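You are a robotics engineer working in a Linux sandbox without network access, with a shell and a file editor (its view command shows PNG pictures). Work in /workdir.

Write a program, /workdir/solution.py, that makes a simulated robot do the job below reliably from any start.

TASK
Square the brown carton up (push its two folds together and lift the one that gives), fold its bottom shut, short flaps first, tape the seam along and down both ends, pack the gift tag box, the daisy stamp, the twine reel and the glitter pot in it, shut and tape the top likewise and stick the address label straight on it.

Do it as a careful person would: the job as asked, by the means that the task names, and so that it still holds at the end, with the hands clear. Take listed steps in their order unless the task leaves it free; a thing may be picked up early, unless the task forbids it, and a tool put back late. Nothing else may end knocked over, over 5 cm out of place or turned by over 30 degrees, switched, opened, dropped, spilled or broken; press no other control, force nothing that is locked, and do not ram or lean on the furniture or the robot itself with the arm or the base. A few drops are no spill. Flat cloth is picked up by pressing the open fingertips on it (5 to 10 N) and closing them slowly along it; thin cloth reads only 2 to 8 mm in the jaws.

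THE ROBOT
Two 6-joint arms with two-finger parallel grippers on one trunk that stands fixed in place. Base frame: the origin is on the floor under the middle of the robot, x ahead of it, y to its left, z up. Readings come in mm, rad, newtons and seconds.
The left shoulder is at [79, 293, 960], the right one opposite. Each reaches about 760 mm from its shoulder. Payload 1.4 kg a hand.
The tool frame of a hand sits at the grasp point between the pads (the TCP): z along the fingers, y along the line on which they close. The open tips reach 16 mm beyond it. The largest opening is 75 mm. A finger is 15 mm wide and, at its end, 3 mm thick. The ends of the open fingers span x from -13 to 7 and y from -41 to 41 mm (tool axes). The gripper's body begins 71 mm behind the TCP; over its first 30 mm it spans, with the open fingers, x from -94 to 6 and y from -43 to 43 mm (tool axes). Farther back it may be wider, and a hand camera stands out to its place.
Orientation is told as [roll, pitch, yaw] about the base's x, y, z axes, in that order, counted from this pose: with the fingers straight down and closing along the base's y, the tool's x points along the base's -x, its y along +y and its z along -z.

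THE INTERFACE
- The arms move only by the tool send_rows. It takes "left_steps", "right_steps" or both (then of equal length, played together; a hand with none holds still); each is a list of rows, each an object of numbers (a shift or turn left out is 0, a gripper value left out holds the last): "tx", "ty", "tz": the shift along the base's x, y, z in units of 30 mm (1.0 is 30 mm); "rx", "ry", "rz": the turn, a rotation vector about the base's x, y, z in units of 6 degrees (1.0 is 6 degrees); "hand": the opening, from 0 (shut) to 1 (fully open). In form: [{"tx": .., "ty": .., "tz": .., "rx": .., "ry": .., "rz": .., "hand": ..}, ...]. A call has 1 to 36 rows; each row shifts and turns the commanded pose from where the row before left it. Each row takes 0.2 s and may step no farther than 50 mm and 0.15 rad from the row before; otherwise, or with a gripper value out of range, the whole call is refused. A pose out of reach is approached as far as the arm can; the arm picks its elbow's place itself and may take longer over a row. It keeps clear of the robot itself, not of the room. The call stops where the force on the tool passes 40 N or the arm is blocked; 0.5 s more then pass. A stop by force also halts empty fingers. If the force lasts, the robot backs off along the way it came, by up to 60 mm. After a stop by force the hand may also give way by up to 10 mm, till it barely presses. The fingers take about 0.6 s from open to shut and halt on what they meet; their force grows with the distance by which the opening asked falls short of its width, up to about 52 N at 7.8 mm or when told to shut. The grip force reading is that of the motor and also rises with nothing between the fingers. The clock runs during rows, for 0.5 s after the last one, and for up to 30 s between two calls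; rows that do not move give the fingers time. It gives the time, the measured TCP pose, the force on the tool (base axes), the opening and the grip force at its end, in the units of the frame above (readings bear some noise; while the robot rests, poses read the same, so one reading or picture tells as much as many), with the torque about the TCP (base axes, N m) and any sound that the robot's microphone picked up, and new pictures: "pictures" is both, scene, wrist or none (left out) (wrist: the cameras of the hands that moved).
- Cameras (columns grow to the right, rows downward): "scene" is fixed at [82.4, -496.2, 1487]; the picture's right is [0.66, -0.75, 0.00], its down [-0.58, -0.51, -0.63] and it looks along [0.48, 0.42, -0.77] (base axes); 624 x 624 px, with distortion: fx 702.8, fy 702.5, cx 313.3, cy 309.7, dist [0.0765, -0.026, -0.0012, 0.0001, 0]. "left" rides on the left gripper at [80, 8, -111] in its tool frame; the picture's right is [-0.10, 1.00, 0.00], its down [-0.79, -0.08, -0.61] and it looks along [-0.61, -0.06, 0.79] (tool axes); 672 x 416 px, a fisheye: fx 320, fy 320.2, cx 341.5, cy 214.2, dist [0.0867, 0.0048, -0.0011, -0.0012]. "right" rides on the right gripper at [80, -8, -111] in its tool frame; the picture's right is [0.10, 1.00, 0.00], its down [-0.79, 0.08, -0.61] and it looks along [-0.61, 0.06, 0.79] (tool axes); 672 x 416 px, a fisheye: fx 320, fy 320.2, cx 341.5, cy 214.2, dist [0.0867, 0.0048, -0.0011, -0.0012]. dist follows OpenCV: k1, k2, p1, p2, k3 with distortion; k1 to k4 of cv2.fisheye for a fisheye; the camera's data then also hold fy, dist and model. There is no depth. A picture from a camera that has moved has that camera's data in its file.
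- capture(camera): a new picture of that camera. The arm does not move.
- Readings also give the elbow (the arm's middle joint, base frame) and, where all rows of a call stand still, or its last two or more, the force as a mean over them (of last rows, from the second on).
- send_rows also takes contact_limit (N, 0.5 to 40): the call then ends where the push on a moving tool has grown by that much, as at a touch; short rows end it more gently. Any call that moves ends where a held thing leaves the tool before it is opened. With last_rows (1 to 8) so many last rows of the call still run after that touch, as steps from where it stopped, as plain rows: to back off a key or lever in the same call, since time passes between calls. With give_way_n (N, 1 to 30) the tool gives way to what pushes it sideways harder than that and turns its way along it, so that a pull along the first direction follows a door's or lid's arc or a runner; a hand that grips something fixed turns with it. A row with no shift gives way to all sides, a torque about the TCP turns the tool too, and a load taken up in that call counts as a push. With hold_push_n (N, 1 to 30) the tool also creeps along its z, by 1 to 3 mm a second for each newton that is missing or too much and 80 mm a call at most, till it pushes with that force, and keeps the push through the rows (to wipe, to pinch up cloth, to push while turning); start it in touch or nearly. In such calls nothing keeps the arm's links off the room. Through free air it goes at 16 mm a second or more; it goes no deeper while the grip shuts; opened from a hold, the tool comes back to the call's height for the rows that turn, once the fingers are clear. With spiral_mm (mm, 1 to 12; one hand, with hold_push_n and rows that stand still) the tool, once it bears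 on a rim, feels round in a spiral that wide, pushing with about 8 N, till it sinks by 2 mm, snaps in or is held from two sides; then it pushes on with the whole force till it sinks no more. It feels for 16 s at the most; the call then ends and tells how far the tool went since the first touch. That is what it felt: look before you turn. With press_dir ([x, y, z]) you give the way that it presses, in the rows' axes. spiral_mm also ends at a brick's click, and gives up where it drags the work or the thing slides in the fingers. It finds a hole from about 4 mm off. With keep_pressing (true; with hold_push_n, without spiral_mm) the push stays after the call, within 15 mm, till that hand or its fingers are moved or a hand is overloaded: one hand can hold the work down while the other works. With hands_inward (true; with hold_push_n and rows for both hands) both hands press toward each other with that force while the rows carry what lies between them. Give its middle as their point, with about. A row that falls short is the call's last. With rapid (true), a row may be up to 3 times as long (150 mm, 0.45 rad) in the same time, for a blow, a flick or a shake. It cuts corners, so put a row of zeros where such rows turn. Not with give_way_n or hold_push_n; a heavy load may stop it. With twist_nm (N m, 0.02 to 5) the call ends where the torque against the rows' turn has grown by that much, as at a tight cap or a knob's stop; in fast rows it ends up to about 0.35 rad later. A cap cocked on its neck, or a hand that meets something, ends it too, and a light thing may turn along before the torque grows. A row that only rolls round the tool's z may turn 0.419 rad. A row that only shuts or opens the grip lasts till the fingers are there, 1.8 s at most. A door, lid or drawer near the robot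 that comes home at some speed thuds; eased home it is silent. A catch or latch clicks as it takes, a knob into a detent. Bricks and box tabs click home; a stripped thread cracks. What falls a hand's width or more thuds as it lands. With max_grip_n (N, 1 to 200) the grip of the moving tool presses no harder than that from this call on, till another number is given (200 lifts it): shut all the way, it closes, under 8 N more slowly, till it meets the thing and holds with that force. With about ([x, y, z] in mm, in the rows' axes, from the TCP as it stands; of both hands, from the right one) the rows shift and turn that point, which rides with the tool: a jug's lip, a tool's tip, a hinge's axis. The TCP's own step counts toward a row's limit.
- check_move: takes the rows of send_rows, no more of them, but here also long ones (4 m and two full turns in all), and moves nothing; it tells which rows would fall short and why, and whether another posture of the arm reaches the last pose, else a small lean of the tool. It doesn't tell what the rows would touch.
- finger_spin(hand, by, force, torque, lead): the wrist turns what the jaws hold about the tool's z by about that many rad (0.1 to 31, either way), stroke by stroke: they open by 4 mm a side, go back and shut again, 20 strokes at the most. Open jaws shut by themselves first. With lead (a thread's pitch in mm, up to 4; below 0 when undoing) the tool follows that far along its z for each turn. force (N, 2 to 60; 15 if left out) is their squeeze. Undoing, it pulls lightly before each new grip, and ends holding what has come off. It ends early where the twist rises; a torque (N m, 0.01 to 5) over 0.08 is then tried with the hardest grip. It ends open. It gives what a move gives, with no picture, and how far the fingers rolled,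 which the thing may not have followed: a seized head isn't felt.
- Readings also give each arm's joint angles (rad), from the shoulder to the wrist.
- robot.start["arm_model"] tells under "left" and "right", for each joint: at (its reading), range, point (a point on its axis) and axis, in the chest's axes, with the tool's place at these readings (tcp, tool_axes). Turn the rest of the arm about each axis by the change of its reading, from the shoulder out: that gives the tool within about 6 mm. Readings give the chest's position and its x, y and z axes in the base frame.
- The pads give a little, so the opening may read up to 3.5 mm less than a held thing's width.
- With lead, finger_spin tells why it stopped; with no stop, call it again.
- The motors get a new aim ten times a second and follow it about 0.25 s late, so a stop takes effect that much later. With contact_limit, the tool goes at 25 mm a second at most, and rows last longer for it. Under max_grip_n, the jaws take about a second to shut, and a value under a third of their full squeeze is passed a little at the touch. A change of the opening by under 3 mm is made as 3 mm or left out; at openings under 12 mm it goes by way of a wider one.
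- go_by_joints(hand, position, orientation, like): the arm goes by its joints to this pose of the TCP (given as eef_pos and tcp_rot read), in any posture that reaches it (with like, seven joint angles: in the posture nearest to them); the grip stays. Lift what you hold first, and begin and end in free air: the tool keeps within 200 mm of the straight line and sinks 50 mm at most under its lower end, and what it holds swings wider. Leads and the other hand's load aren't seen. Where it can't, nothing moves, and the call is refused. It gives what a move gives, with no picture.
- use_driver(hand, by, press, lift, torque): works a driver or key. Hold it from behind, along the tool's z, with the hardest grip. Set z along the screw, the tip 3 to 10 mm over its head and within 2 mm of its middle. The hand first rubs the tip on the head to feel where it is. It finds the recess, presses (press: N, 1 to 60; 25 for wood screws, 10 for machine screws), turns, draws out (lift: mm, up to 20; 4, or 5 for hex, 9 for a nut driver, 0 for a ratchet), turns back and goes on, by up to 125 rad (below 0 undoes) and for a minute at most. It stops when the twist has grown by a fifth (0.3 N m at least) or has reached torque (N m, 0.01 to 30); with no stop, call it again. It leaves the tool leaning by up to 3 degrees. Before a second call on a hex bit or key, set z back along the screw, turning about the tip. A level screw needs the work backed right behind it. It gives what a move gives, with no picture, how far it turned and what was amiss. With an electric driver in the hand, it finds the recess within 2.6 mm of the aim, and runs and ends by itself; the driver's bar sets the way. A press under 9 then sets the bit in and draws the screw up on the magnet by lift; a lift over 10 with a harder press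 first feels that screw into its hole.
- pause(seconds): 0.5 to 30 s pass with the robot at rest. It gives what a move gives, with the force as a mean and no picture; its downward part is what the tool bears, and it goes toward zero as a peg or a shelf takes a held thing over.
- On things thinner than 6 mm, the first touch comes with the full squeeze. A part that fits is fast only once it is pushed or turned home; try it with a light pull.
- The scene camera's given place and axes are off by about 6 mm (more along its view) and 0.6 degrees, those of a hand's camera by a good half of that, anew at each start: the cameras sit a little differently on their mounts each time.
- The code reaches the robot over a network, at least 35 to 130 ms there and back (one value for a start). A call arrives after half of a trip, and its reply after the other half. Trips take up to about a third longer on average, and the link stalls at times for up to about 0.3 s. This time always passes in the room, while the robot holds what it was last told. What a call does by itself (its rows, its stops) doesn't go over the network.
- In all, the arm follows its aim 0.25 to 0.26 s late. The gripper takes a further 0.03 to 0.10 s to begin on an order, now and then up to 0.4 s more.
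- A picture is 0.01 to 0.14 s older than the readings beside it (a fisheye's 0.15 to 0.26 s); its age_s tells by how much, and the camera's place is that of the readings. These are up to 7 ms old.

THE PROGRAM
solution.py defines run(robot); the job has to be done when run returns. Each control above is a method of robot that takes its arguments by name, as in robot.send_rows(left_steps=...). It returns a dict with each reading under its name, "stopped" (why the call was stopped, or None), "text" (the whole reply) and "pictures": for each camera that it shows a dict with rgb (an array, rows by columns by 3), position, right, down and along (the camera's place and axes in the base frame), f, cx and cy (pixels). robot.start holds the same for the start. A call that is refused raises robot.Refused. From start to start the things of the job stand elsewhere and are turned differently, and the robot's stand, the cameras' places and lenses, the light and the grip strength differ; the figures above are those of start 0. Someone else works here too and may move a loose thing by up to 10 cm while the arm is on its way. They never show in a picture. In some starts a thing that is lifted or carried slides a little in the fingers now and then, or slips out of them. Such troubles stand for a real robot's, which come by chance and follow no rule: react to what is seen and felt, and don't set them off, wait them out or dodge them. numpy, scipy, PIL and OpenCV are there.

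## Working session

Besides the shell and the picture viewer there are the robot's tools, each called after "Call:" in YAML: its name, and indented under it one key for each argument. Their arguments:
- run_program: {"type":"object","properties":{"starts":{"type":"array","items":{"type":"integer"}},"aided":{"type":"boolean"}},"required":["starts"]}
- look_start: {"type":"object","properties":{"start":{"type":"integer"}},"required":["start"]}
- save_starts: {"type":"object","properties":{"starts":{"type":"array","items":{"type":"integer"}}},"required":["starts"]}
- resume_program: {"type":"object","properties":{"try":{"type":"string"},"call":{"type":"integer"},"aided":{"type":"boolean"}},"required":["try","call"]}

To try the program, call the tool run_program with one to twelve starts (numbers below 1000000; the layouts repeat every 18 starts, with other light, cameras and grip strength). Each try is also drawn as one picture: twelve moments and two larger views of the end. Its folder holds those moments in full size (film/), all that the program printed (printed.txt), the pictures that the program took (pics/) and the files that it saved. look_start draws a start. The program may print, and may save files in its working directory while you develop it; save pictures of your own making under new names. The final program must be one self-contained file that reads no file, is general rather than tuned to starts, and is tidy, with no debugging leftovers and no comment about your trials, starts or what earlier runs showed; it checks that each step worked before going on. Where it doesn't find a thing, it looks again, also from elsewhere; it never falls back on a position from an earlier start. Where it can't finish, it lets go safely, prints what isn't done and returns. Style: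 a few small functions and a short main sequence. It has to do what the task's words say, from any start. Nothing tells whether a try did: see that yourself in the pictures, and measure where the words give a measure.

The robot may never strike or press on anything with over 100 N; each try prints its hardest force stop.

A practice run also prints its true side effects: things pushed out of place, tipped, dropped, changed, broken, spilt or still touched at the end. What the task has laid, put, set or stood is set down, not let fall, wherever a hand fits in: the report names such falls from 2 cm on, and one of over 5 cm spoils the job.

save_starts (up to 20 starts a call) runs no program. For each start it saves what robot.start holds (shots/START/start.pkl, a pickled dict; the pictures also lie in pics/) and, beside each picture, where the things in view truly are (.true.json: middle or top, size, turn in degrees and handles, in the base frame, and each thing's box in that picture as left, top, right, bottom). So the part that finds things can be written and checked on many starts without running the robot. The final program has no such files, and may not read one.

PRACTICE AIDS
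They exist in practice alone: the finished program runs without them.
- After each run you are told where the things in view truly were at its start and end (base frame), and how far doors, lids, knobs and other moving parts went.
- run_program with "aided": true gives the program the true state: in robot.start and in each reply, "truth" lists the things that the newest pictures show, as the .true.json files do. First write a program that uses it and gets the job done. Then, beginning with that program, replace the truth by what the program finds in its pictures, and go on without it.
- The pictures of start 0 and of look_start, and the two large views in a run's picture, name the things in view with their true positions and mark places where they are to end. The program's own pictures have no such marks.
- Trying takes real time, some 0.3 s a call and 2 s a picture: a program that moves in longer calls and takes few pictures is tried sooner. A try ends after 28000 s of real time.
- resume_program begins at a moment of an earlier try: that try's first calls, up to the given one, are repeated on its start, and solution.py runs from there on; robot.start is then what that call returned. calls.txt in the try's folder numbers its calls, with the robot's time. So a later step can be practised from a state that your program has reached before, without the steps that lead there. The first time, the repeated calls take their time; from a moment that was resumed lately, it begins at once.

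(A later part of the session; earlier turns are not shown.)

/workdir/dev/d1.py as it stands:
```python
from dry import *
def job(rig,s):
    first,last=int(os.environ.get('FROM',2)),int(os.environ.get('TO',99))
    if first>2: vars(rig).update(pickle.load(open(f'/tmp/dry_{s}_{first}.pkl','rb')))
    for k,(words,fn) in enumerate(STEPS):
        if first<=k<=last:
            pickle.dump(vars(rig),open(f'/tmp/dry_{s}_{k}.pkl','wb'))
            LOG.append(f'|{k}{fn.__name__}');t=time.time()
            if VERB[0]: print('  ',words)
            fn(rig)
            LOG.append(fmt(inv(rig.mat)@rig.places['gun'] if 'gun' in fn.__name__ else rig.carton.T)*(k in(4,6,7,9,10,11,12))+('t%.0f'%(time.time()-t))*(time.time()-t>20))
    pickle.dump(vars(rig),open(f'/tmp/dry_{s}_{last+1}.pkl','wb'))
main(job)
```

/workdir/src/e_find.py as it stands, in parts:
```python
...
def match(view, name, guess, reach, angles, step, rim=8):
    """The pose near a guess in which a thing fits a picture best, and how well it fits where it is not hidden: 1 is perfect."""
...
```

```bash
cd /workdir; cat src/y_job.py src/z_run.py dev/harness.py build.sh
```

```text
# ---------------------------------------------------------------- the job

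def spots(rig, ideal, heading_at, height, outline=box(-78, 78, -108, 108), footing=vec([-70, 0], [0, -102], [0, 102]), count=14):
    """Free places for the carton with its footing on the table, unlike each other, those nearest to an ideal place and heading first."""
    places = apply(rig.mat, [(x, y, 0) for x in range(-190, 101, 10) for y in range(-150, 201, 10)])
    turns = vec(0, -12, 12, -24, 24)
    poses = pose(places[:, None], turn(Z, vec(*map(heading_at, places))[:, None] + turns)).reshape(-1, 4, 4)
    rim = np.concatenate([np.linspace(a, b, 6, endpoint=False) for a, b in zip(outline, np.roll(outline, 1, 0))])
    rim, feet = (points @ np.swapaxes(poses[:, :3, :2], 1, 2) + poses[:, None, :3, 3] + 15 * Z for points in (rim, footing))
    free = (apply(inv(rig.mat), feet)[..., 0].min(1) > TABLE_EDGE + 15) & (distances(rim, rig.fixtures(but=["table"])).min(1) > 25)
    costs = (np.linalg.norm(places[:, :2] - ideal, axis=1)[:, None] / 40 + np.abs(turns) / 12).ravel()
    chosen = []
    for T in poses[free][np.argsort(costs[free])]:
        if len(chosen) < count and not any(within(T, other, 35, 10) for other in chosen):
            chosen.append(T)
    return [pose(height * Z) @ T for T in chosen]


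def near_arm(rig):
    return min(rig.arms, key=lambda arm: np.linalg.norm(arm.base - apply(rig.mat, -150 * X)))


def squaring_spots(rig):
    return spots(rig, (400, -80), lambda place: np.mean([arm.bearing(place) for arm in rig.arms]) + 20, HALF[2] + FLAP)


def standing_spots(rig):
    return [T @ pose(R=turn(Z, -rig.carton.shear / 3)) for T in squaring_spots(rig)]


def survey(rig):
    """Finds the things of the job, with the arms out of the way."""
    mat = rig.mat
    rig.places = {"table": mat, "room": mat, "trunk": np.eye(4), "leaflet": mat @ pose(160 * X, turn(Y, 42)),
                  "gun": mat @ pose((0, -320, 29)), "feeder": mat @ pose((70, 310, 75)), "tray": mat @ pose((-105, 320, 0))}
    rig.rest(*rig.arms)
    rig.places["leaflet"] = find_leaflet(rig.look(), mat)
    for name in ("gun", "feeder", "tray", *GOODS):
        rig.places.setdefault(name, rig.places["tray"] @ pose(4 * Z, turn(Z, 90)))
        seek(rig, name)
    rig.places["label"] = rig.places["feeder"]
    rig.carton = lying(mat @ pose((-55, 60, 0)), FLAT)


def seek(rig, name):
    """Finds a thing with the scene camera, or else with a hand's camera from above."""
    if not find(rig, name):
        poses = pose(rig.places[name][:3, 3], DOWNWARD) @ pose((30, 0, -160))
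        arm, plan = rig.either({arm: best(arm, poses[:, None], rig.around(arm), 1, 20 * DOWNWARD[:, 2, 2]) for arm in rig.arms})
        rig.travel(arm, plan[0])
        rig.expect(find(rig, name, arm), f"the {name} was not found")
        rig.rest(arm)


def lay_out(rig):
    """Draws the flat carton to a place where the hands can open it, unless it lies in one."""
    def trial(rig, front):
        rig.carton = lying(front, FLAT)
        open_up(rig)
        stand_up(rig, standing_spots(rig)[0])

    others = [T @ pose(75 * Y) for T in spots(rig, (410, -210), lambda _: heading(rig.mat) / 3, 0, box(-127, 127, -180, 180), vec([-30, -35], [-60, 180]))]
    for _ in range(3):
        front = underside(rig.carton)
        goal = rehearsed(rig, [front] + others, trial, 0.1)
        if within(front, goal, 12, 4):
            break
        drag_flat(rig, goal)
        locate(rig)
        others = [goal]


def erect(rig):
    locate(rig, shears=UNSQUARED)
    if not rig.carton.stands() and rig.carton.shear < -62:
        if rig.carton.shear < -80:
            lay_out(rig)
        open_up(rig)
        locate(rig, shears=UNSQUARED)
        rig.expect(rig.carton.shear > -62, "the carton did not open")


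def stand(rig):
    erect(rig)
    if not rig.carton.stands():
        stand_up(rig, rehearsed(rig, standing_spots(rig), stand_up))
        locate(rig, shears=UNSQUARED[1:])
        rig.expect(rig.carton.stands(), "the carton fell back")


def fold_both_shorts(rig):
    """Folds the short flaps that are still up, the far hand's first."""
    for side in (near_arm(rig).sign, -near_arm(rig).sign):
        if rig.carton.folds["short", side, 1] < 20 and not rig.packed:
            bend(rig, "short", side)
            locate(rig, [("short", side)])
        if rig.carton.folds["short", side, 1] < 76:
            fold_short(rig, side)
            locate(rig, [("short", side)])
            rig.expect(rig.carton.folds["short", side, 1] >= 76, "a short flap sprang back")


def square_up(rig):
    locate(rig, shears=[rig.carton.shear + more for more in (0, -12, 12)])
    if abs(rig.carton.shear) > 5:
        square(rig, rehearsed(rig, squaring_spots(rig), square))
        locate(rig, shears=range(-24, 17, 8))
        rig.expect(abs(rig.carton.shear) < 5, "the carton did not stay square")


def fold_shorts(rig):
    def trial(rig, spot):
        shift(rig, spot)
        fold_both_shorts(rig)

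    locate(rig)
    arm = near_arm(rig)
    options = spots(rig, (400, -80 * arm.sign), lambda place: arm.bearing(place) - 20 * arm.sign, rig.carton.T[2, 3] - TABLE)
    shift(rig, rehearsed(rig, [rig.carton.T] * within(rig.carton.T, options[0], 80, 30) + options, trial, 0.5))
    fold_both_shorts(rig)


def ready_gun(rig):
    """Moves the lying gun till the hand can take it for work."""
    for _ in range(3):
        if plan_work_grip(rig, rig.places["gun"])[1] < 0:
            swing_gun(rig, *gun_berths(rig))


def fold_both_longs(rig):
    for side in (1, -1):
        if rig.carton.folds["long", side, 1] < 22:
            bend(rig, "long", side)
            locate(rig, [("long", side)])
    press_long(rig)


def run_tape(rig):
    lift_gun(rig)
    tape(rig)
    put_back(rig, rig.right)
    rig.rest(rig.right)


def fold_longs(rig):
    def trial(rig, spot):
        shift(rig, spot)
        ready_gun(rig)
        fold_both_longs(rig)
        run_tape(rig)
        if rig.packed:
            lay_label(rig)

    locate(rig)
    if min(rig.carton.folds["long", side, 1] for side in (1, -1)) < 20:
        shift(rig, rehearsed(rig, spots(rig, (455, -120), lambda place: rig.right.bearing(place) + 27, rig.carton.T[2, 3] - TABLE, count=30), trial, 0.8))
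    ready_gun(rig)
    fold_both_longs(rig)
    locate(rig, [("long", 1), ("long", -1)])
    rig.expect(min(rig.carton.folds["long", side, 1] for side in (1, -1)) > 40, "a long flap sprang back")


def taped(rig):
    """Whether the seam shows tape from end to end."""
    view = rig.look()
    seam = view.sample(np.float32(coloured(view, (15, 45), (0.62, 1))), apply(rig.carton.T, [[(x, y, TOP) for x in (-10, 10)] for y in range(-95, 96, 10)]))
    note("taped", seam.mean())
    return seam.mean() > 0.7


def tape_end(rig):
    ready_gun(rig)
    locate(rig)
    run_tape(rig)
    locate(rig)
    rig.expect(rig.robot is None or taped(rig), "the tape does not cover the seam")


def upright(rig, spot):
    stand_up(rig, flat_pose(*spot[:2, 3], heading(spot), TABLE + TOP))


def turn_over(rig):
    def trial(rig, spot):
        tip_over(rig, spot)
        upright(rig, spot)

    locate(rig)
    if rig.carton.folds["long", 1, 1] > 45:
        rig.turning_spot = rehearsed(rig, spots(rig, (470, -90), lambda place: rig.right.bearing(place) + 42, 78, box(-60, 135, -108, 108), vec([-55, 0], [0, -102], [0, 102])), trial, 0.5)
        tip_over(rig, rig.turning_spot)
        locate(rig)
    if not rig.carton.stands():
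        upright(rig, rig.turning_spot)
        locate(rig)
    rig.expect(rig.carton.stands() and rig.carton.folds["long", 1, 1] < 45, "the carton did not turn over")


def pack_goods(rig):
    def trial(rig, spot):
        shift(rig, spot)
        for name in [name for name in GOODS if name not in rig.packed]:
            pack(rig, near_arm(rig), name)

    arm = near_arm(rig)
    locate(rig)
    if not rig.packed:
        shift(rig, rehearsed(rig, spots(rig, (425, -215 * arm.sign), arm.bearing, TOP), trial, 0.8))
    for name in [name for name in GOODS if name not in rig.packed]:
        locate(rig)
        find(rig, name)
        pack(rig, arm, name)


def return_gun(rig):
    seek(rig, "gun")
    home, offsets = rig.homes["gun"], vec(*itertools.product((0, -15, -28, 15), (0, -15, 15), (0, -10, -18, 10)))
    for _ in range(3):
        if not within(rig.places["gun"], home, 40, 24):
            swing_gun(rig, home @ flat_pose(*offsets.T, 0), np.abs(offsets).sum(1) / 5)
    rig.expect(within(rig.places["gun"], home, 40, 24), "the tape gun is not back in its place")


def stick_label(rig):
    locate(rig)
    seek(rig, "feeder")
    lay_label(rig)
    locate(rig)
    rig.places["label"] = rig.carton.T @ LABEL_PLACE
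    rig.expect(find(rig, "label", reach=60), "the label is not on the carton")
    note("label at", apply(inv(rig.carton.T), rig.places["label"][:3, 3]), heading(inv(rig.carton.T) @ rig.places["label"]))
    smooth_down(rig, rig.places.pop("label"))
    snap(rig, "labelled")


STEPS = [("measure the cameras and arms", calibrate), ("find the things", survey), ("open the carton", erect), ("stand it up", stand),
         ("square it", square_up), ("fold the bottom's short flaps", fold_shorts),
         ("fold the bottom's long flaps", fold_longs), ("tape the bottom", tape_end), ("turn the carton over", turn_over),
         ("pack the goods", pack_goods), ("fold the top's short flaps", fold_shorts), ("fold the top's long flaps", fold_longs),
         ("tape the top", tape_end), ("stick the label on", stick_label), ("put the tape gun back", return_gun)]


def withdraw(rig):
    """Sets down what the hands hold, lets go and takes the arms out of the way."""
    for arm in rig.arms:
        try:
            arm.accept()
            if arm.load and arm.width > 10:
                put_back(rig, arm)
            elif arm.load:
                rig.places[arm.load] = pose((arm.goal - arm.taken_at)[:3, 3] * (1, 1, 0)) @ arm.taken_at @ inv(arm.grip)
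            arm.unload()
            rig.grip({arm: min(arm.width / 75 + 0.3, 1)}, max_grip_n=200)
            if rig.places:
                rig.move({arm: lifted(arm.goal)}, speed=15)
                rig.rest(arm)
        except Trouble as trouble:
            print(f"The {arm.side} arm could not withdraw: {trouble}.")


def persist(rig, step, tries=4):
    """Does a step, and begins it anew if something goes wrong. Tells whether it was done."""
    for _ in range(tries):
        try:
            step(rig)
            return True
        except Trouble as trouble:
            print(f"Trouble: {trouble}.")
            troubled(rig, trouble)
            withdraw(rig)
    return False


def run(robot):
    rig = Rig(robot)
    for k, (_, step) in enumerate(STEPS):
        if not persist(rig, step):
            print("Not done:", ", ".join(words for words, _ in STEPS[k:]) + ".")
            if rig.homes and step is not return_gun:
                persist(rig, return_gun, 1)
            return
    print("The carton is packed, taped and labelled.")


# ---- development harness
import pickle, json, os, time, traceback, sys, types, base64
np.set_printoptions(precision=1, suppress=True, linewidth=200)
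MOD = sys.modules['job'] = types.ModuleType('job')
for _n, _c in list(globals().items()):
    if isinstance(_c, type) and _c.__module__ == __name__:
        _c.__module__ = 'job'; setattr(MOD, _n, _c)
class Counted:
    def __init__(self, robot, n=0):
        self._r, self.n, self.start, self.Refused, self.last, self.t = robot, n, robot.start, robot.Refused, robot.start, 0
    def __getattr__(self, name):
        f = getattr(self._r, name)
        def g(**kw):
            self.n += 1
            r = f(**kw)
            self.last = r; self.t = r.get('t', self.t)
            with open('trace.txt', 'a') as o:
                o.write(f"{self.n} t={self.t} {name} {[(k, len(v) if 'steps' in k else v) for k, v in kw.items()]} {where()} stopped={r.get('stopped')} " + ' '.join(f"{s[0].upper()} {r.get(s+'_eef_pos')} F{r.get(s+'_wrist_force')} w{r.get(s+'_gripper_width')}" for s in ('left', 'right') if s+'_steps' in kw) + ' ' + ' | '.join(l for l in r['text'].split('\n') if not any(l.startswith(w) for w in ('t:', 'left_', 'right_', 'chest', 'left joints allow', 'right joints allow', 'taken'))) + '\n')
            if 'truth' in r:
                with open('truth.pkl', 'ab') as o: pickle.dump((self.n, self.t, r['truth']), o)
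            return r
        return g
def where():
    f, names = sys._getframe(2), []
    while f and f.f_code.co_name not in ('persist', 'run'):
        if f.f_code.co_name not in ('play', 'follow', 'go', 'g', 'note', '<lambda>', '<dictcomp>', '<listcomp>', 'adopt', 'choose', 'either'): names.append(f.f_code.co_name)
        f = f.f_back
    return '/'.join(names[::-1])
ROBOT, DEPTH, T0 = [None], [0], time.time()
def note(*a):
    if DEPTH[0] and a[0] != 'rehearsed': return
    if a and isinstance(a[0], str) and a[0] in ('plan', 'STOPPED'): a = (*a, where())
    with open('log.txt', 'a') as o:
        print(f'[{ROBOT[0].n}]', *a, file=o)
_rehearsed = rehearsed
def rehearsed(*a, **k):
    DEPTH[0] += 1
    try: return _rehearsed(*a, **k)
    finally: DEPTH[0] -= 1
def real(f):
    def g(rig, *a, **k):
        if rig.robot is not None:
            try: return f(rig, *a, **k)
            except Exception: note('HOOK FAILED', traceback.format_exc())
    return g
_take = Rig.take
def take(rig, reply):
    _take(rig, reply)
    try:
        for a in rig.arms:
            t = a.load and {t['name']: t for t in reply.get('truth', [])}.get(TRUE.get(a.load, a.load))
            if t:
                with open('held.pkl', 'ab') as o: pickle.dump((rig.robot.n, a.load, a.now(), a.grip, a.width, t), o)
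    except Exception: pass
Rig.take = take
def checkpoint(rig, name):
    r, rig.robot = rig.robot, None
    reply, rig.reply = rig.reply, None
    pickle.dump((r.n, rig), open(f'ck_{name}.pkl', 'wb'))
    rig.robot, rig.reply = r, reply
    note('CHECKPOINT', name, 't', r.t, 'real %.0f cpu %.0f' % (time.time() - T0, time.process_time()))
def begin(robot):
    if not CK:
        ROBOT[0] = Counted(robot)
        return Rig(ROBOT[0])
    n, rig = pickle.loads(base64.b64decode(CK))
    rig.robot = ROBOT[0] = Counted(robot, n)
    fresh = Rig(ROBOT[0])
    for k, v in vars(fresh).items(): vars(rig).setdefault(k, v)
    for a in rig.arms:
        for k, v in vars(fresh.left).items(): vars(a).setdefault(k, v)
    rig.take(rig.robot.pause(seconds=0.5))
    return rig
def things(rig):
    return {t['name'].replace('brown carton ', ''): t for t in rig.robot.last.get('truth', [])}
def angles_of(T):
    return ' '.join(f"{''.join(w[0] for w in n.split()[:2])}{t['now']:.0f}" for n, t in sorted(T.items(), key=lambda i: i[0].split()[1:]) if 'now' in t and abs(t['now']) > 2 and n not in ('right wall', 'back wall'))
def keep(rig, view, name, **more):
    d = dict(vars(view)); d['rgb'] = cv2.imencode('.png', view.rgb[..., ::-1])[1]; d['clear'] = cv2.imencode('.png', np.uint8(view.clear * 255))[1]
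    pickle.dump(dict(view=d, truth=things(rig), carton=rig.carton, places=rig.places, arms={a.side: (a.now(), a.q, a.width) for a in rig.arms}, **more), open(f'v_{rig.robot.n:04d}_{name}.pkl', 'wb'))
@real
def snap(rig, name, arm=None):
    if SNAPS or name == 'trouble':
        keep(rig, rig.look(arm), name)
    brief(rig, name)
@real
def brief(rig, *more):
    T = things(rig); c = T.get('brown carton')
    note('   ', *([vec(*c['centre']), c['yaw'], c['tilt']] if c else []), angles_of(T), *more)
@real
def gunlog(rig):
    R = rig.right; G = inv(rig.carton.T) @ R.now() @ inv(R.grip)
    brief(rig, 'roller', apply(G, ROLLER), 'th %.0f' % (np.degrees(np.arctan2(G[2, 0], G[1, 0])) % 360), 'F', R.force, rig.sounds[-60:].replace('heard:', ''))
TRUE = {'gun': 'blue tape gun', 'feeder': 'address label', 'label': 'address label', 'tray': 'picking tray'}
@real
def noted(rig, name, view, place, score):
    t = things(rig).get(TRUE.get(name, name))
    keep(rig, view, 'find_' + name.split()[-1], thing=name, place=place, score=score)
    note('find', name, 'hand' if view.fisheye else 'scene', 'score %.2f' % score, 'moved', gap(rig.places[name], place), *(['err', place[:2, 3] - t['centre'][:2], '%.1f' % wrap(heading(place) - t['yaw'], 90)] if t else []))
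@real
def located(rig, view, seen):
    T = things(rig); c = T.get('brown carton')
    keep(rig, view, 'carton', seen=seen)
    errs = []
    if c:
        errs = ['err', min([seen.wall('long', s)[:3, 3] - c['centre'] for s in (1, -1)], key=np.linalg.norm), '%.1f' % wrap(np.degrees(np.arctan2(seen.T[1, 1], seen.T[0, 1])) - c['yaw'], 180), 'tilt', c['tilt']]
    note('located', seen.T[:3, 3], 'shear %.1f' % seen.shear, 'moved', gap(rig.carton.T, seen.T), *errs, 'flaps', vec(*[seen.folds[k, s, 1] for k, s in PANELS]), angles_of(T))
@real
def troubled(rig, trouble):
    note('TROUBLE', trouble, '/'.join(f.name for f in traceback.extract_tb(trouble.__traceback__)))
    snap(rig, 'trouble')
    rig.troubles = vars(rig).get('troubles', 0) + 1
    if rig.troubles > MOST_TROUBLES: raise SystemExit
def drive(robot):
    rig = begin(robot)
    try:
        for k, (words, step) in enumerate(STEPS):
            if vars(rig).get('stage', 0) <= k <= STOP:
                rig.stage = k
                checkpoint(rig, str(k)); note('=====', words)
                if not persist(rig, step):
                    note('GAVE UP', words); print('GAVE UP', k, words); return
                rig.stage = k + 1
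        checkpoint(rig, str(rig.stage)); note('ALL DONE'); print('done up to', rig.stage)
    except SystemExit: print('exit at', rig.stage)
    except Exception:
        note('CRASH', traceback.format_exc()); print('CRASH', rig.stage, traceback.format_exc()[-300:])
run, STOP, SNAPS, MOST_TROUBLES = drive, 99, True, 4
#!/bin/bash
# usage: build.sh experiment [checkpoint file]
cd /workdir; cat src/[a-y]*.py dev/harness.py $1 > solution.py
if [ -n "$2" ]; then echo "CK = '$(base64 -w0 $2)'" >> solution.py; grep "CHECKPOINT $(basename $2 .pkl | cut -c4-) " $(dirname $2)/log.txt; else echo "CK = ''" >> solution.py; fi
python3 -m py_compile solution.py
```

```bash
cd /workdir; cat lg.sh vv.sh 2>/dev/null; cat dev/vv.sh dev/bg.sh; for s in 2 9 3; do echo == $s; grep -n "turn the carton" -A32 runs/100_start$s/log.txt | grep -v "fit\|plan" | cut -c1-190 | head -24; done
```

```text
#!/bin/bash
# lg.sh RUN[:start] [from call] [to call]
r=${1%%:*}; s=${1#*:}; [ "$s" = "$1" ] && s='*'
if [ "$r" = last ]; then d=$(ls -dt /workdir/runs/*_start$s | head -1); else d=$(ls -d /workdir/runs/$(printf %03d $((10#$r)))_start$s | head -1); fi; echo $d
awk -v a=${2:-0} -v b=${3:-99999} -F'[][]' '/^\[/{n=$2+0} n>=a&&n<=b' $d/log.txt | sed 's/array//g; s/np.float64//g; s/  */ /g; s/\[ /[/g; s/\.0,/,/g; s/\. / /g; s/\.\]/]/g' | cut -c1-${W:-260}
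FROM=$2 TO=${3:-$2} OMP_NUM_THREADS=1 python3 d1.py $1 v | sed 's/ \+/ /g; s/(trial) //; s/^ //' | awk '{if ($3=="left"||$3=="right") printf "%s %s%s; ", ($1=="either"||$1=="choose")?$2:$1, substr($3,1,1), $5; else printf "%s; ", $0; if ($NF<-2.5 || $1=="NOWAY") print ""}' | cut -c1-${W:-500}
#!/bin/bash
# bg.sh out layouts... : dry runs one after another
out=$1; shift; : > $out
for s in "$@"; do FROM=${FROM:-2} OMP_NUM_THREADS=1 nice -n 15 python3 d1.py $s >> $out 2>&1; done
== 2
250:[402] ===== turn the carton over
252-[403] located [ 450.5 -123.9  867. ] shear -2.1 moved [0. 0.] err [2.4 2.8 1. ] -0.6 tilt 90 flaps [90. 90. 90. 90.] 
253-[403] rehearsed trial [0] 1.8
258-[409] approach [3.2 1.9]
259-[414]     [ 397. -184.  866.] -39.0 90 bb90 fb90 lb90 rb90 lw88 0.0 [-1.5 -1.5 -1.7] [ 0.2 -0.5 -0.2]
260-[415]     [ 397. -185.  866.] -39.0 90 bb90 fb90 lb90 rb90 lw88 0.0 [ 1.8  2.3 -2.7] [-0.9 -1.3 -0.8]
261-[416]     [ 398. -183.  866.] -35.0 87 bb90 fb90 lb90 rb90 lw88 10.0 [ 3.4 -0.3  3.1] [ 0.6 -1.5 -2.9]
262-[417]     [ 401. -181.  866.] -33.0 85 bb90 fb90 lb90 rb90 lw88 20.0 [ 0.9 -3.3  8.9] [ 1.3 -1.  -8.9]
263-[418]     [ 404. -177.  866.] -31.0 84 bb90 fb90 lb90 rb90 ft-3 lw88 30.0 [ -3.5 -10.4  16.8] [  2.9   1.5 -18.9]
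264-[419]     [ 407. -172.  866.] -30.0 83 bb90 fb90 lb90 rb90 ft-6 lw88 40.0 [-10.4 -19.8  24.8] [  5.2   3.7 -27. ]
265-[420]     [ 410. -167.  866.] -30.0 84 bb90 fb90 lb90 rb90 ft-8 lw87 50.0 [-20.8 -30.2  27.8] [  8.2   6.9 -32.8]
266-[421]     [ 413. -161.  866.] -30.0 86 bb90 fb90 lb90 rb90 ft-8 lw87 60.0 [-33.2 -42.   27.2] [ 11.5  13.5 -41.3]
267-[422]     [ 407. -166.  823.] -35.0 35 fb90 bb90 lb90 rb90 lw87 70.0 [-30.  -20.5   7.8] [  4.6   4.3 -12.1]
268-[423]     [ 409. -158.  800.] -33.0 24 fb90 bb90 rb90 lb90 lw87 76.0 [-18.6 -22.6   2.5] [ 5.5 10.9 12. ]
269-[424]     [ 410. -169.  806.] -28.0 31 bb90 fb90 rb90 lb90 ft3 lw87 82.0 [-32.3 -32.1  -2.6] [ 8.9 15.9  4.6]
270-[425]     [ 409. -175.  807.] -27.0 33 bb90 fb90 rb90 lb90 ft4 lw87 87.0 [-35.9 -36.1  -9.1] [5.  9.1 3. ]
271-[426]     [ 400. -199.  810.] -24.0 37 bb90 fb90 rb90 lb90 ft7 lw87 90.0 [-28.9 -26.4 -10.9] [3.2 6.2 3.4]
272-[427]     [ 388. -217.  816.] -20.0 35 bb90 fb90 rb90 lb90 lw87 90.0 [-5.3 -7.8  2.7] [4.6 2.9 8. ]
275-[430] located [ 408.7 -204.5  818.5] shear 1.1 moved [117.8  12.5] err [12.2 54.3 29.3] -0.3 tilt 90 flaps [0. 0. 0. 0.] 
279-[436] approach [0.7 0.1]
280-[438] pinched [0.0]
281-[438] TROUBLE the fingers missed the flap persist/turn_over/upright/stand_up/pinch/expect
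282-[439]     [ 392. -293.  866.] -9.0 90 bb90 rb90 lb90 fb90 lw87 trouble
== 9
243:[407] ===== turn the carton over
246-[408] located [ 452.3 -117.7  867. ] shear -0.6 moved [0. 0.] err [-0.5  1.8  1. ] -0.9 tilt 90 flaps [90. 90. 90. 90.] 
247-[408] rehearsed trial [0] 2.4
251-[413] approach [0.3 0.1]
252-[418]     [ 402. -177.  866.] -40.0 90 bb90 fb90 lb90 rb90 lw89 0.0 [-2.8  0.9 -1.9] [-1.6 -0.6 -2.9]
253-[419]     [ 402. -178.  866.] -40.0 90 bb90 fb90 lb90 rb90 lw89 0.0 [0.8 3.6 0.1] [-1.9 -0.8 -3.5]
254-[420]     [ 403. -178.  866.] -37.0 88 bb90 fb90 lb90 rb90 lw89 10.0 [ 4.  -2.3 13.4] [ 1.3 -2.9 -5.7]
255-[421]     [ 409. -179.  866.] -34.0 86 bb90 fb90 lb90 rb90 lw89 20.0 [-0.1 -7.3 16.2] [  0.5  -3.1 -11.6]
256-[422]     [ 411. -176.  866.] -34.0 86 bb90 fb90 lb90 rb90 ft-3 lw89 30.0 [ -5.2 -15.   28.5] [  5.4  -5.2 -21.7]
257-[423]     [ 413. -175.  866.] -35.0 86 bb90 fb90 lb90 rb90 ft-4 lw89 40.0 [-12.8 -23.9  35.8] [  9.9  -2.4 -27.4]
258-[424]     [ 416. -172.  866.] -36.0 84 bb90 fb90 lb90 rb90 ft-5 lw89 50.0 [-23.2 -30.6  32. ] [ 13.2   1.6 -28.1]
259-[425]     [ 418. -169.  866.] -37.0 83 bb90 fb90 lb90 rb90 ft-8 lw89 60.0 [-34.  -39.2  31.1] [ 17.9   6.  -33.7]
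260-[426]     [ 421. -176.  809.] -35.0 31 fb90 bb90 rb90 lb90 ft3 70.0 [-23.3 -19.9  13.6] [ 3.   4.9 -4.5]
261-[427]     [ 420. -173.  799.] -30.0 30 fb90 bb90 rb90 lb90 ft5 76.0 [-23.7 -27.2  10.9] [-0.6 15.6  7.6]
262-[428]     [ 426. -167.  797.] -31.0 28 bb90 fb90 rb90 lb90 ft6 82.0 [-36.7 -31.1  -2.8] [ 3.  21.7  3.4]
263-[429]     [ 426. -167.  797.] -31.0 29 bb90 fb90 rb90 lb90 ft6 87.0 [-42.6 -35.3 -14.2] [-2.5 13.8  2.3]
264-[430]     [ 416. -184.  795.] -30.0 29 bb90 fb90 rb90 lb90 ft7 90.0 [-34.9 -25.3 -19.9] [-1.7 10.7  2.4]
265-[431]     [ 398. -199.  800.] -28.0 27 bb90 fb90 rb90 lb90 90.0 [-10.4  -7.   -4.1] [4.3 4.7 7.9]
272-[435] TROUBLE the carton is not to be seen as it should stand persist/turn_over/locate/expect
273-[436]     lb90 bb90 fb90 lw89 trouble
--
298:[469] GAVE UP turn the carton over
== 3
337:[543] ===== turn the carton over
340-[544] located [ 441.8 -114.4  867. ] shear -1.1 moved [0. 0.] err [7.6 1.7 1. ] -0.8 tilt 90 flaps [90. 90. 90. 90.] 
341-[544] rehearsed trial [0] 1.6
346-[551] approach [0.7 0.1]
347-[556]     [ 385. -175.  866.] -38.0 90 bb90 fb90 lb90 rb90 lw88 0.0 [-1.6  0.  -1.4] [-1.4  0.3 -2.3]
348-[557]     [ 384. -176.  867.] -38.0 90 bb90 fb90 lb90 rb90 lw88 0.0 [ 3.5  3.9 -1.7] [-2.5  0.1 -2.5]
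349-[558]     [ 393. -179.  867.] -35.0 85 bb90 fb90 lb90 rb90 lw88 10.0 [ 5.2 -0.4  9.3] [-0.6 -0.5 -4.7]
350-[559]     [ 405. -180.  864.] -32.0 79 bb90 fb90 lb90 rb90 lw88 20.0 [ 4.3 -4.4 14.4] [ 0.6 -1.1 -8.6]
351-[560]     [ 418. -178.  860.] -32.0 71 fb90 bb90 lb90 rb90 lw88 30.0 [-0.8 -8.2 13.1] [  0.9  -1.1 -13.6]
352-[561]     [ 433. -178.  850.] -29.0 61 fb90 bb90 lb90 rb90 lw88 40.0 [-3.6 -8.1  7.9] [  0.4   1.5 -14. ]
353-[562]     [ 449. -170.  829.] -26.0 45 fb90 bb90 lb90 rb90 lw88 50.0 [-1.3 -5.   1.5] [ 0.9  1.2 -7.5]
354-[563]     [ 466. -161.  809.] -24.0 33 fb90 bb90 lb90 rb90 lw88 60.0 [-2.5 -3.6 -1.1] [-0.6  0.4 -4.8]
355-[564]     [ 471. -150.  789.] -23.0 23 fb90 bb90 lb90 rb90 lw88 70.0 [-1.9 -3.4 -1.4] [-0.4  2.1 -4.5]
356-[565]     [ 475. -139.  770.] -24.0 15 fb90 bb90 lb90 rb90 ft3 lw88 76.0 [ 2.8 -2.7  3.6] [1.3 0.9 2.9]
357-[566]     [ 478. -130.  756.] -25.0 8 fb90 bb90 lb90 rb90 ft3 lw88 82.0 [ 2.1 -4.   4.4] [3.8 3.3 4.9]
358-[567]     [ 477. -135.  756.] -26.0 7 fb90 bb90 lb90 rb90 ft2 lw88 87.0 [ 0.1 -1.8 -6.3] [0.  0.7 4.3]
359-[568]     [ 478. -137.  742.] -26.0 0 fb90 bb90 lb90 rb90 lw88 90.0 [ 0.7 -2.1 -0.4] [0.2 1.1 3.3]
360-[569]     [ 477. -137.  742.] -26.0 0 fb90 lb90 bb90 rb90 lw88 90.0 [-1.6 -0.9  2.8] [ 0.3  0.3 -0.2]
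362-[572] located [ 488.1 -138.3  818.5] shear 2.2 moved [13.9  0.1] err [ 8.5 -0.  -0.2] 0.0 tilt 0 flaps [0. 0. 0. 0.] 
365-[575] approach [0. 0.]
366-[577] pinched [2.7]
367-[578]     [522. -33. 799.] -27.0 76 bb90 rb90 lw88 raised [ 3.7 -1.8  7.4]
368-[579]     [517. -47. 793.] -26.0 90 bb90 rb90 bt3 lw88 stood [ 0.2 -4.8 -5.7]
```

```bash
cd /workdir; for s in 3 7; do grep CHECKPOINT runs/100_start$s/log.txt | awk '{printf "%s:%s t%s r%s c%s | ", $3,$1,$5,$7,$9}'; echo; done; grep -c . runs/100_start3/trace.txt; grep -c capture runs/100_start3/trace.txt; cat dev/eo.py; cat dev/d1.py; nproc
```

```text
0:[0] t0 r0 c1 | 1:[56] t75.5 r133 c11 | 2:[66] t82.0 r155 c13 | 3:[223] t552.4 r894 c89 | 4:[237] t608.0 r991 c110 | 5:[257] t648.9 r1068 c118 | 6:[371] t868.5 r1494 c150 | 7:[448] t1025.3 r1761 c173 | 8:[543] t1189.6 r2119 c186 | 9:[584] t1266.3 r2262 c197 | 10:[797] t1710.7 r2986 c272 | 11:[878] t1867.9 r3335 c290 | 12:[948] t2008.0 r3588 c319 | 13:[1053] t2172.5 r3986 c328 | 14:[1105] t2326.6 r4262 c334 | 
0:[0] t0 r0 c1 | 1:[56] t74.5 r132 c10 | 2:[66] t80.6 r154 c12 | 3:[110] t188.4 r387 c47 | 4:[124] t226.4 r463 c57 | 5:[143] t265.0 r542 c66 | 6:[234] t450.8 r856 c85 | 7:[318] t610.7 r1139 c108 | 8:[428] t803.3 r1557 c127 | 9:[473] t880.6 r1682 c137 | 10:[681] t1310.4 r2380 c183 | 11:[771] t1467.8 r2704 c202 | 12:[838] t1603.3 r2984 c230 | 13:[942] t1769.4 r3375 c240 | 14:[986] t1918.6 r3652 c245 | 
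1124
171
from common import *
import re,glob
g=load();globals().update({k:v for k,v in g.items() if k[:2]!='__'})
g['note']=lambda *a:None
import types
MOD=sys.modules['job']=types.ModuleType('job')
for n in ('Rig','Arm','Carton','View','Rehearsal'): setattr(MOD,n,g[n])
def contact(R,front,sign):
    c=vec(*itertools.product((-7.5,7.5),(-3,3),[0]))@(front[:3,:3].T@R).T
    h=c[:,2]-c[:,2].min();o=np.argsort(-sign*c[:,1])
    return 'h %.1f (next %.1f, %.1f behind)'%(h[o[0]],h[o[1]],abs(c[o[0],1]-c[o[1],1]))
for d in sorted(glob.glob('../runs/09[56]_start*')+glob.glob('../runs/100_start*')):
    if not os.path.exists(d+'/ck_2.pkl'): continue
    n,rig=pickle.load(open(d+'/ck_2.pkl','rb'));rig.robot=None;rig.least=-99
    L=open(d+'/log.txt').read().split('\n')
    for i,l in enumerate(L):
        if '] strength' in l:
            k=int(l[1:l.index(']')])
            f=[x for x in sorted(glob.glob(d+'/v_*_carton.pkl')) if int(os.path.basename(x)[2:6])<=k][-1]
            rig.carton=pickle.load(open(f,'rb'))['seen']
            if rig.carton.shear>-80: continue
            opens=[]
            for m in L[i+1:]:
                if '] strength' in m or 'TROUBLE' in m or '=====' in m: break
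                if ' open ' in m: opens.append(float(m.split()[-1]))
            res='slip' if opens and min(opens[:4])<300 else 'OPEN%d'%((len(opens)-4)//2) if opens and min(opens)<300 else 'fail%d'%(len(opens)//2-1)
            plans,fronts=plan_opening(rig,vec(2, 2, 2, 3, 5, 12, 24, 35, 48, 62, 78, 97, 70, 45, 25))
            Rl,Rr=(fronts[0,:3,:3].T@plans[a][4][:3,:3] for a in rig.arms)
            print(d[8:],k,l.split('strength')[1],res,'| L z',Rl[:,2].round(2),contact(plans[rig.left][4][:3,:3],fronts[0],-1),'| R z',Rr[:,2].round(2),'x',Rr[:,0].round(2),'deep' if rig.right.point[2]<0 else '')
from dry import *
def job(rig,s):
    first,last=int(os.environ.get('FROM',2)),int(os.environ.get('TO',99))
    if first>2: vars(rig).update(pickle.load(open(f'/tmp/dry_{s}_{first}.pkl','rb')))
    for k,(words,fn) in enumerate(STEPS):
        if first<=k<=last:
            pickle.dump(vars(rig),open(f'/tmp/dry_{s}_{k}.pkl','wb'))
            LOG.append(f'|{k}{fn.__name__}');t=time.time()
            if VERB[0]: print('  ',words)
            fn(rig)
            LOG.append(fmt(inv(rig.mat)@rig.places['gun'] if 'gun' in fn.__name__ else rig.carton.T)*(k in(4,6,7,9,10,11,12))+('t%.0f'%(time.time()-t))*(time.time()-t>20))
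    pickle.dump(vars(rig),open(f'/tmp/dry_{s}_{last+1}.pkl','wb'))
main(job)
2
```

```bash
cd /workdir; python3 - <<'E'
import re,collections
for s in (3,7):
    last=0; tot=collections.Counter(); n=collections.Counter()
    for l in open(f'runs/100_start{s}/trace.txt'):
        m=re.match(r'(\d+) t=([\d.]+) (\w+) (\[.*?\]) (\S*)',l)
        if not m: continue
        t=float(m[2]); w=m[5].split('/')
        key=('rest' if 'rest' in w else 'travel' if 'travel' in w else w[-1])
        tot[key]+=t-last; n[key]+=1; last=t
    print(s,[(k,round(v),n[k]) for k,v in tot.most_common(22)])
E
```

```text
3 [('travel', 538, 179), ('grip', 361, 122), ('rest', 320, 52), ('work', 243, 221), ('advance', 234, 48), ('move', 218, 155), ('wait', 109, 42), ('smooth_down', 66, 9), ('pinch', 50, 19), ('bend', 40, 12), ('calibrate', 40, 16), ('tip_over', 17, 14), ('release', 17, 19), ('lift_off', 16, 7), ('stand_up', 15, 4), ('pack', 15, 4), ('shift', 15, 6), ('fold_short', 10, 4), ('press_top', 9, 3), ('lay_label', 9, 2), ('square', 8, 2), ('set_free', 6, 7)]
7 [('travel', 522, 186), ('grip', 321, 119), ('rest', 294, 52), ('work', 224, 197), ('move', 198, 143), ('wait', 109, 43), ('smooth_down', 66, 9), ('pinch', 46, 18), ('bend', 40, 12), ('calibrate', 40, 16), ('advance', 23, 6), ('tip_over', 17, 14), ('release', 16, 18), ('lift_off', 16, 7), ('pack', 15, 4), ('shift', 14, 5), ('stand_up', 14, 4), ('fold_short', 10, 4), ('lay_label', 9, 2), ('press_top', 8, 3), ('square', 8, 2), ('set_free', 6, 7)]
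```

```bash
cd /workdir; diff <(sed -n '/^def plan_opening/,/^def stand_up/p' v/src_096/f_c_fold.py) <(sed -n '/^def plan_opening/,/^def stand_up/p' src/f_c_fold.py); cd dev; OMP_NUM_THREADS=1 python3 eo.py | cut -c1-200; cat dry.py | head -70
```

```text
5c5
<     late, ups = np.interp(widest, (55, 97), (0, 1)), np.interp(widest[2:], (35, 62), (0, 26))
---
>     late, ups = np.interp(widest, (55, 97), (0, 1)), np.interp(widest[3:], (35, 62), (0, 26))
7a8,10
>     # Where the fold juts out over the table's edge, the fingers push it with their roots: so the wrist gives less.
>     deep = 50 * (apply(inv(rig.mat), folds[0])[0] < TABLE_EDGE - 20)
>     right.point = TIP - deep * Z
10c13
<     paths = tip_at(tips, front[:3, :3] @ turn(Y, -leans - more * late) @ turn(X, -overs) @ facing(-Z, Y) @ turn(Z, yaws))
---
>     paths = tip_at(tips, front[:3, :3] @ turn(Y, -leans - more * late) @ turn(X, -overs) @ facing(-Z, Y) @ turn(Z, yaws)) @ pose(deep * (1 - late)[:, None] * Z)
13c16
<     stops = (fronts @ pose(vec([0, 118, 55], [0, 113, 4], *[[0, 106 - up / slope, up] for up, slope in zip(ups, np.tan(np.radians(widest[2:])))])))[:, :3, 3]
---
>     stops = vec([0, 118, 55], [0, 113, 4], [0, 106, 3], *[[0, 106 - up / slope, up] for up, slope in zip(ups, np.tan(np.radians(widest[3:])))])
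15c18
<     paths = tip_at(stops, front[:3, :3] @ turn(X, -18 * late) @ turn(Y, -leans) @ turn(X, -unders) @ facing(-Z, -X) @ turn(Z, yaws))
---
>     paths = tip_at((fronts @ pose(stops))[:, :3, 3], front[:3, :3] @ turn(X, -18 * late) @ turn(Y, -leans) @ turn(X, -unders) @ facing(-Z, -X) @ turn(Z, yaws))
31c34
<     presses = 7 * (np.abs(np.arange(15) - 4.5) < 3)[:, None]
---
>     presses = np.r_[0, 0, 0, 4, 7, 7, 7, 7, np.zeros(7)][:, None]
36,37c39,40
<         brief(rig, "open", left.force, right.force, "%.1f" % np.linalg.norm(apply(left.now(), TIP) - apply(right.now(), TIP)))
<         return np.linalg.norm(apply(left.now(), TIP) - apply(right.now(), TIP))
---
>         brief(rig, "open", left.force, right.force, "%.1f" % np.linalg.norm(apply(left.now(), TIP) - apply(right.now(), right.point)))
>         return np.linalg.norm(apply(left.now(), TIP) - apply(right.now(), right.point))
42,44c45,46
<     rig.go({left: [(plans[left][2], forces[left][2])]}, speed=5)
<     advance([2, 3], 4)
<     for _ in range(3):
---
>     advance([2, 2, 2, 3], 4)
>     for _ in range(6):
50a53
>     right.unload()
095_start0 67  19.0 26.0 OPEN1 | L z [ 0.2  -0.64 -0.74] h 7.6 (next 3.7, 0.0 behind) | R z [ 0.   -0.17 -0.98] x [-0.17  0.97 -0.17] 
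095_start1 90  22.0 27.0 OPEN3 | L z [ 0.14 -0.57 -0.81] h 7.7 (next 3.0, 3.2 behind) | R z [-0.   -0.17 -0.98] x [-0.    0.98 -0.17] 
095_start10 83  22.0 26.0 fail3 | L z [ 0.14 -0.57 -0.81] h 6.0 (next 3.4, 0.0 behind) | R z [-0.   -0.31 -0.95] x [-0.    0.95 -0.31] 
095_start10 108  22.0 26.0 OPEN1 | L z [ 0.15 -0.5  -0.85] h 5.6 (next 3.0, 0.0 behind) | R z [ 0.   -0.17 -0.98] x [-0.    0.98 -0.17] 
095_start11 96  22.0 22.0 OPEN1 | L z [ 0.13 -0.64 -0.75] h 6.4 (next 3.8, 0.0 behind) | R z [ 0.   -0.31 -0.95] x [ 0.    0.95 -0.31] 
095_start15 90  23.0 22.0 fail1 | L z [ 0.2  -0.64 -0.74] h 7.6 (next 3.7, 0.0 behind) | R z [ 0.   -0.31 -0.95] x [-0.    0.95 -0.31] 
095_start16 66  22.0 23.0 OPEN1 | L z [ 0.07 -0.57 -0.82] h 4.7 (next 3.4, 0.0 behind) | R z [ 0.   -0.31 -0.95] x [-0.    0.95 -0.31] 
095_start2 71  25.0 29.0 OPEN1 | L z [ 0.3  -0.5  -0.81] h 7.9 (next 2.8, 0.0 behind) | R z [ 0.17 -0.17 -0.97] x [ 0.03  0.98 -0.17] 
095_start3 87  25.0 25.0 OPEN1 | L z [ 0.14 -0.57 -0.81] h 6.0 (next 3.4, 0.0 behind) | R z [ 0.   -0.17 -0.98] x [-0.    0.98 -0.17] 
095_start6 67  22.0 22.0 OPEN1 | L z [ 0.14 -0.57 -0.81] h 6.0 (next 3.4, 0.0 behind) | R z [-0.   -0.31 -0.95] x [ 0.    0.95 -0.31] 
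095_start7 88  22.0 27.0 OPEN1 | L z [ 0.21 -0.57 -0.79] h 7.2 (next 3.3, 0.0 behind) | R z [ 0.   -0.17 -0.98] x [-0.    0.98 -0.17] 
095_start8 66  19.0 23.0 fail1 | L z [ 0.21 -0.57 -0.79] h 7.2 (next 3.3, 0.0 behind) | R z [ 0.   -0.31 -0.95] x [ 0.    0.95 -0.31] 
095_start9 93  23.0 29.0 fail1 | L z [ 0.21 -0.57 -0.79] h 3.3 (next 7.2, 0.0 behind) | R z [-0.   -0.31 -0.95] x [ 0.    0.95 -0.31] 
096_start0 67  19.0 26.0 OPEN1 | L z [ 0.2  -0.64 -0.74] h 3.7 (next 7.6, 0.0 behind) | R z [-0.   -0.17 -0.98] x [-0.17  0.97 -0.17] 
096_start1 86  19.0 29.0 OPEN1 | L z [ 0.43 -0.5  -0.75] h 10.1 (next 2.6, 0.0 behind) | R z [-0.   -0.17 -0.98] x [ 0.    0.98 -0.17] 
096_start10 86  22.0 25.0 OPEN1 | L z [ 0.07 -0.57 -0.82] h 4.7 (next 3.4, 0.0 behind) | R z [ 0.08 -0.31 -0.95] x [ 0.03  0.95 -0.31] 
096_start11 156  23.0 19.0 fail-1 | L z [ 0.07 -0.64 -0.76] h 5.1 (next 3.8, 0.0 behind) | R z [ 0.   -0.31 -0.95] x [ 0.    0.95 -0.31] 
096_start15 88  22.0 19.0 OPEN1 | L z [ 0.13 -0.64 -0.75] h 6.4 (next 3.8, 0.0 behind) | R z [-0.   -0.31 -0.95] x [-0.    0.95 -0.31] 
096_start17 67  22.0 23.0 OPEN1 | L z [ 0.07 -0.57 -0.82] h 4.7 (next 3.4, 0.0 behind) | R z [ 0.   -0.31 -0.95] x [-0.    0.95 -0.31] 
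096_start3 67  18.0 22.0 fail3 | L z [ 0.3  -0.5  -0.81] h 9.0 (next 2.2, 3.4 behind) | R z [-0.   -0.17 -0.98] x [ 0.    0.98 -0.17] 
096_start3 116  23.0 25.0 OPEN1 | L z [ 0.21 -0.57 -0.79] h 7.2 (next 3.3, 0.0 behind) | R z [-0.   -0.31 -0.95] x [ 0.    0.95 -0.31] 
096_start7 88  18.0 25.0 fail3 | L z [ 0.3  -0.5  -0.81] h 7.9 (next 2.8, 0.0 behind) | R z [-0.   -0.31 -0.95] x [ 0.    0.95 -0.31] 
096_start7 114  18.0 24.0 fail-1 | L z [ 0.3  -0.5  -0.81] h 2.8 (next 7.9, 0.0 behind) | R z [-0.   -0.31 -0.95] x [ 0.    0.95 -0.31] 
096_start7 132  18.0 24.0 OPEN2 | L z [ 0.3  -0.5  -0.81] h 2.8 (next 7.9, 0.0 behind) | R z [-0.   -0.31 -0.95] x [ 0.    0.95 -0.31] 
096_start8 66  19.0 23.0 OPEN1 | L z [ 0.21 -0.57 -0.79] h 7.2 (next 3.3, 0.0 behind) | R z [ 0.   -0.31 -0.95] x [-0.    0.95 -0.31] 
096_start9 91  24.0 28.0 OPEN1 | L z [ 0.21 -0.57 -0.79] h 7.2 (next 3.3, 0.0 behind) | R z [ 0.   -0.17 -0.98] x [ 0.    0.98 -0.17] 
100_start0 67  19.0 26.0 slip | L z [ 0.2  -0.64 -0.74] h 7.6 (next 3.7, 0.0 behind) | R z [-0.   -0.17 -0.98] x [-0.17  0.97 -0.17] 
100_start0 123  23.0 22.0 slip | L z [ 0.13 -0.64 -0.75] h 6.4 (next 3.8, 0.0 behind) | R z [ 0.   -0.31 -0.95] x [ 0.    0.95 -0.31] 
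100_start1 88  19.0 29.0 fail1 | L z [ 0.37 -0.5  -0.78] h 9.9 (next 2.0, 3.4 behind) | R z [ 0.   -0.17 -0.98] x [-0.    0.98 -0.17] 
100_start1 131  20.0 26.0 slip | L z [ 0.21 -0.57 -0.79] h 8.7 (next 2.8, 3.2 behind) | R z [-0.   -0.31 -0.95] x [-0.    0.95 -0.31] 
100_start1 182  19.0 26.0 slip | L z [ 0.28 -0.57 -0.77] h 9.6 (next 2.6, 3.2 behind) | R z [-0.   -0.31 -0.95] x [ 0.    0.95 -0.31] 
100_start10 103  23.0 25.0 slip | L z [ 0.07 -0.57 -0.82] h 4.7 (next 3.4, 0.0 behind) | R z [ 0.08 -0.31 -0.95] x [ 0.03  0.95 -0.31] 
100_start10 153  20.0 24.0 slip | L z [ 0.21 -0.57 -0.79] h 7.2 (next 3.3, 0.0 behind) | R z [ 0.08 -0.31 -0.95] x [ 0.03  0.95 -0.31] 
100_start12 147  27.0 29.0 OPEN1 | L z [ 0.22 -0.5  -0.84] h 6.8 (next 2.9, 0.0 behind) | R z [ 0.   -0.17 -0.98] x [ 0.    0.98 -0.17] 
100_start15 155  22.0 21.0 fail6 | L z [ 0.13 -0.64 -0.75] h 3.8 (next 6.4, 0.0 behind) | R z [-0.   -0.31 -0.95] x [ 0.    0.95 -0.31] 
100_start15 186  22.0 21.0 slip | L z [ 0.13 -0.64 -0.75] h 6.4 (next 3.8, 0.0 behind) | R z [-0.   -0.31 -0.95] x [ 0.    0.95 -0.31] 
100_start17 67  22.0 23.0 OPEN5 | L z [ 0.07 -0.57 -0.82] h 4.7 (next 3.4, 0.0 behind) | R z [-0.   -0.31 -0.95] x [ 0.    0.95 -0.31] 
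100_start2 71  25.0 29.0 OPEN2 | L z [ 0.3  -0.5  -0.81] h 7.9 (next 2.8, 0.0 behind) | R z [ 0.17 -0.17 -0.97] x [ 0.03  0.98 -0.17] 
100_start3 67  18.0 22.0 fail6 | L z [ 0.3  -0.5  -0.81] h 9.0 (next 2.2, 3.4 behind) | R z [ 0.   -0.17 -0.98] x [ 0.    0.98 -0.17] 
100_start3 98  17.0 22.0 fail6 | L z [ 0.38 -0.42 -0.82] h 2.3 (next 8.6, 0.0 behind) | R z [-0.   -0.17 -0.98] x [ 0.    0.98 -0.17] 
100_start3 152  23.0 25.0 slip | L z [ 0.21 -0.57 -0.79] h 7.2 (next 3.3, 0.0 behind) | R z [ 0.   -0.17 -0.98] x [-0.    0.98 -0.17] 
100_start3 206  24.0 26.0 OPEN1 | L z [ 0.21 -0.57 -0.79] h 7.2 (next 3.3, 0.0 behind) | R z [-0.   -0.17 -0.98] x [ 0.    0.98 -0.17] 
100_start4 90  17.0 29.0 slip | L z [ 0.22 -0.5  -0.84] h 6.8 (next 2.9, 0.0 behind) | R z [ 0.   -0.17 -0.98] x [-0.17  0.97 -0.17] 
100_start4 142  22.0 29.0 OPEN1 | L z [ 0.21 -0.57 -0.79] h 7.2 (next 3.3, 0.0 behind) | R z [-0.   -0.17 -0.98] x [-0.    0.98 -0.17] 
100_start7 91  19.0 26.0 OPEN1 | L z [ 0.22 -0.5  -0.84] h 2.9 (next 6.8, 0.0 behind) | R z [-0.   -0.17 -0.98] x [ 0.    0.98 -0.17] 
100_start8 66  19.0 23.0 slip | L z [ 0.21 -0.57 -0.79] h 7.2 (next 3.3, 0.0 behind) | R z [-0.   -0.31 -0.95] x [ 0.    0.95 -0.31] 
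100_start9 67  20.0 29.0 OPEN3 | L z [ 0.3  -0.5  -0.81] h 7.9 (next 2.8, 0.0 behind) | R z [ 0.   -0.17 -0.98] x [-0.34  0.93 -0.16] 
"""Kinematic rehearsal of the job's steps in all layouts."""
from common import *
import time,traceback
g=load();globals().update({k:v for k,v in g.items() if k[:2]!='__'})
LAY=pickle.load(open('/workdir/dev/layouts.pkl','rb'))
def true_layout(s):
    d=dict(LAY[s]);t=truth(s)
    mat=d['mat']
    off=vec(-10,-2,0)
    def P(n,z,dy=90):
        return flat_pose(*(vec(*t[n]['centre'])+off)[:2],heading(mat)+wrap(t[n]['yaw']+dy-heading(mat),180),z)
    if 'address label' in t: d['label']=P('address label',815)
    else: d['label']=mat@pose((80,310,75))
    if 'picking tray' in t: d['tray']=P('picking tray',740)
    else: d['tray']=mat@pose((-100,320,0))
    return d
LOG=[];VERB=[False]
class Dry(Rehearsal):
    def adopt(s,arm,merit,mark,path):
        if s.top: LOG.append('%s%.0f'%(arm.side[0],mark)+'!'*int(mark<0))
        if VERB[0]: print('     ','' if s.top else '   (trial)',sys._getframe(1).f_code.co_name,sys._getframe(2).f_code.co_name,arm.side,'%.1f %.1f'%(merit,mark))
        return path if s.top else Rehearsal.adopt(s,arm,merit,mark,path)
    def expect(s,fact,words):
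        if not fact and 'no place' in words: raise Trouble(words)
    def travel(s,arm,goal,things=(),**k):
        try: Rehearsal.travel(s,arm,goal,things)
        except Trouble:
            if VERB[0]: print('      NOWAY',arm.side,sys._getframe(1).f_code.co_name,sys._getframe(2).f_code.co_name)
            if not s.top: raise
            LOG.append('NOWAY'+arm.side[0]+'!');arm.goal=goal
def trial(rig,least):
    t=Dry(rig,least);t.top=False;return t
def note(*a):
    if a[0]=='rehearsed': LOG.append('<%s:%s>'%(a[2][0] if a[2] else '',a[3]))
    if a[0]=='strength' and sys._getframe(1).f_locals['rig'].top: LOG.append('S%d/%d'%a[1:])
g['note']=note;g['Rehearsal']=trial
for n in ('snap','brief','gunlog','located','noted'): g[n]=lambda *a,**k:None
def setup(s):
    d=true_layout(s)
    rig=Dry.__new__(Dry);rig.robot=None;rig.top=True;rig.worst=99;rig.least=-2.5
    rig.left,rig.right=rig.arms=Arm('left'),Arm('right');rig.mat=mat=d['mat'];rig.scene_camera=pose(start(s)['pictures']['scene']['position']);rig.former=None;rig.packed={};rig.sounds=''
    for a in rig.arms: a.goal=a.aim=a.reading=pose((270,-a.sign*300,1010),turn(Y,-15)@DOWN);a.q=a.wanted=a.joints(a.goal)[0];a.width=40;a.force=np.zeros(3)
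    rig.places={"table":mat,"room":mat,"trunk":np.eye(4),"leaflet":d['leaflet']@pose(-10*X,turn(Y,42)),"gun":d['gun'],"feeder":d['label'],"label":d['label'],"tray":d['tray']}
    rig.places.update({n:d['tray']@pose((x,y,4),turn(Z,90)) for n,(x,y) in zip(GOODS,((42,38),(-42,-42),(-42,42),(42,-47)))})
    rig.homes={};rig.carton=lying(flat_pose(*d['flat'][:2,3],heading(d['flat'])),FLAT)
    rig.rest(*rig.arms)
    return rig
Arm.accept=lambda s:None
def fmt(T): return '(%.0f,%.0f,%.0f)'%(T[0,3],T[1,3],heading(T))
def main(job):
    ss=[int(x) for x in sys.argv[1].split(',')] if len(sys.argv)>1 and sys.argv[1]!='all' else range(18)
    VERB[0]=len(sys.argv)>2 and sys.argv[2]=='v'
    def one(s):
        LOG.clear();rig=setup(s);t=time.time()
        try: job(rig,s)
        except Trouble as e: LOG.append('TROUBLE '+str(e))
        print(s,' '.join(LOG),'cpu%.0f'%(time.time()-t),flush=True)
    ss=list(ss)
    if len(ss)>1 and os.fork()==0:
        for s in ss[1::2]: one(s)
        os._exit(0)
    for s in (ss[::2] if len(ss)>1 else ss): one(s)
    if len(ss)>1: os.wait()
```

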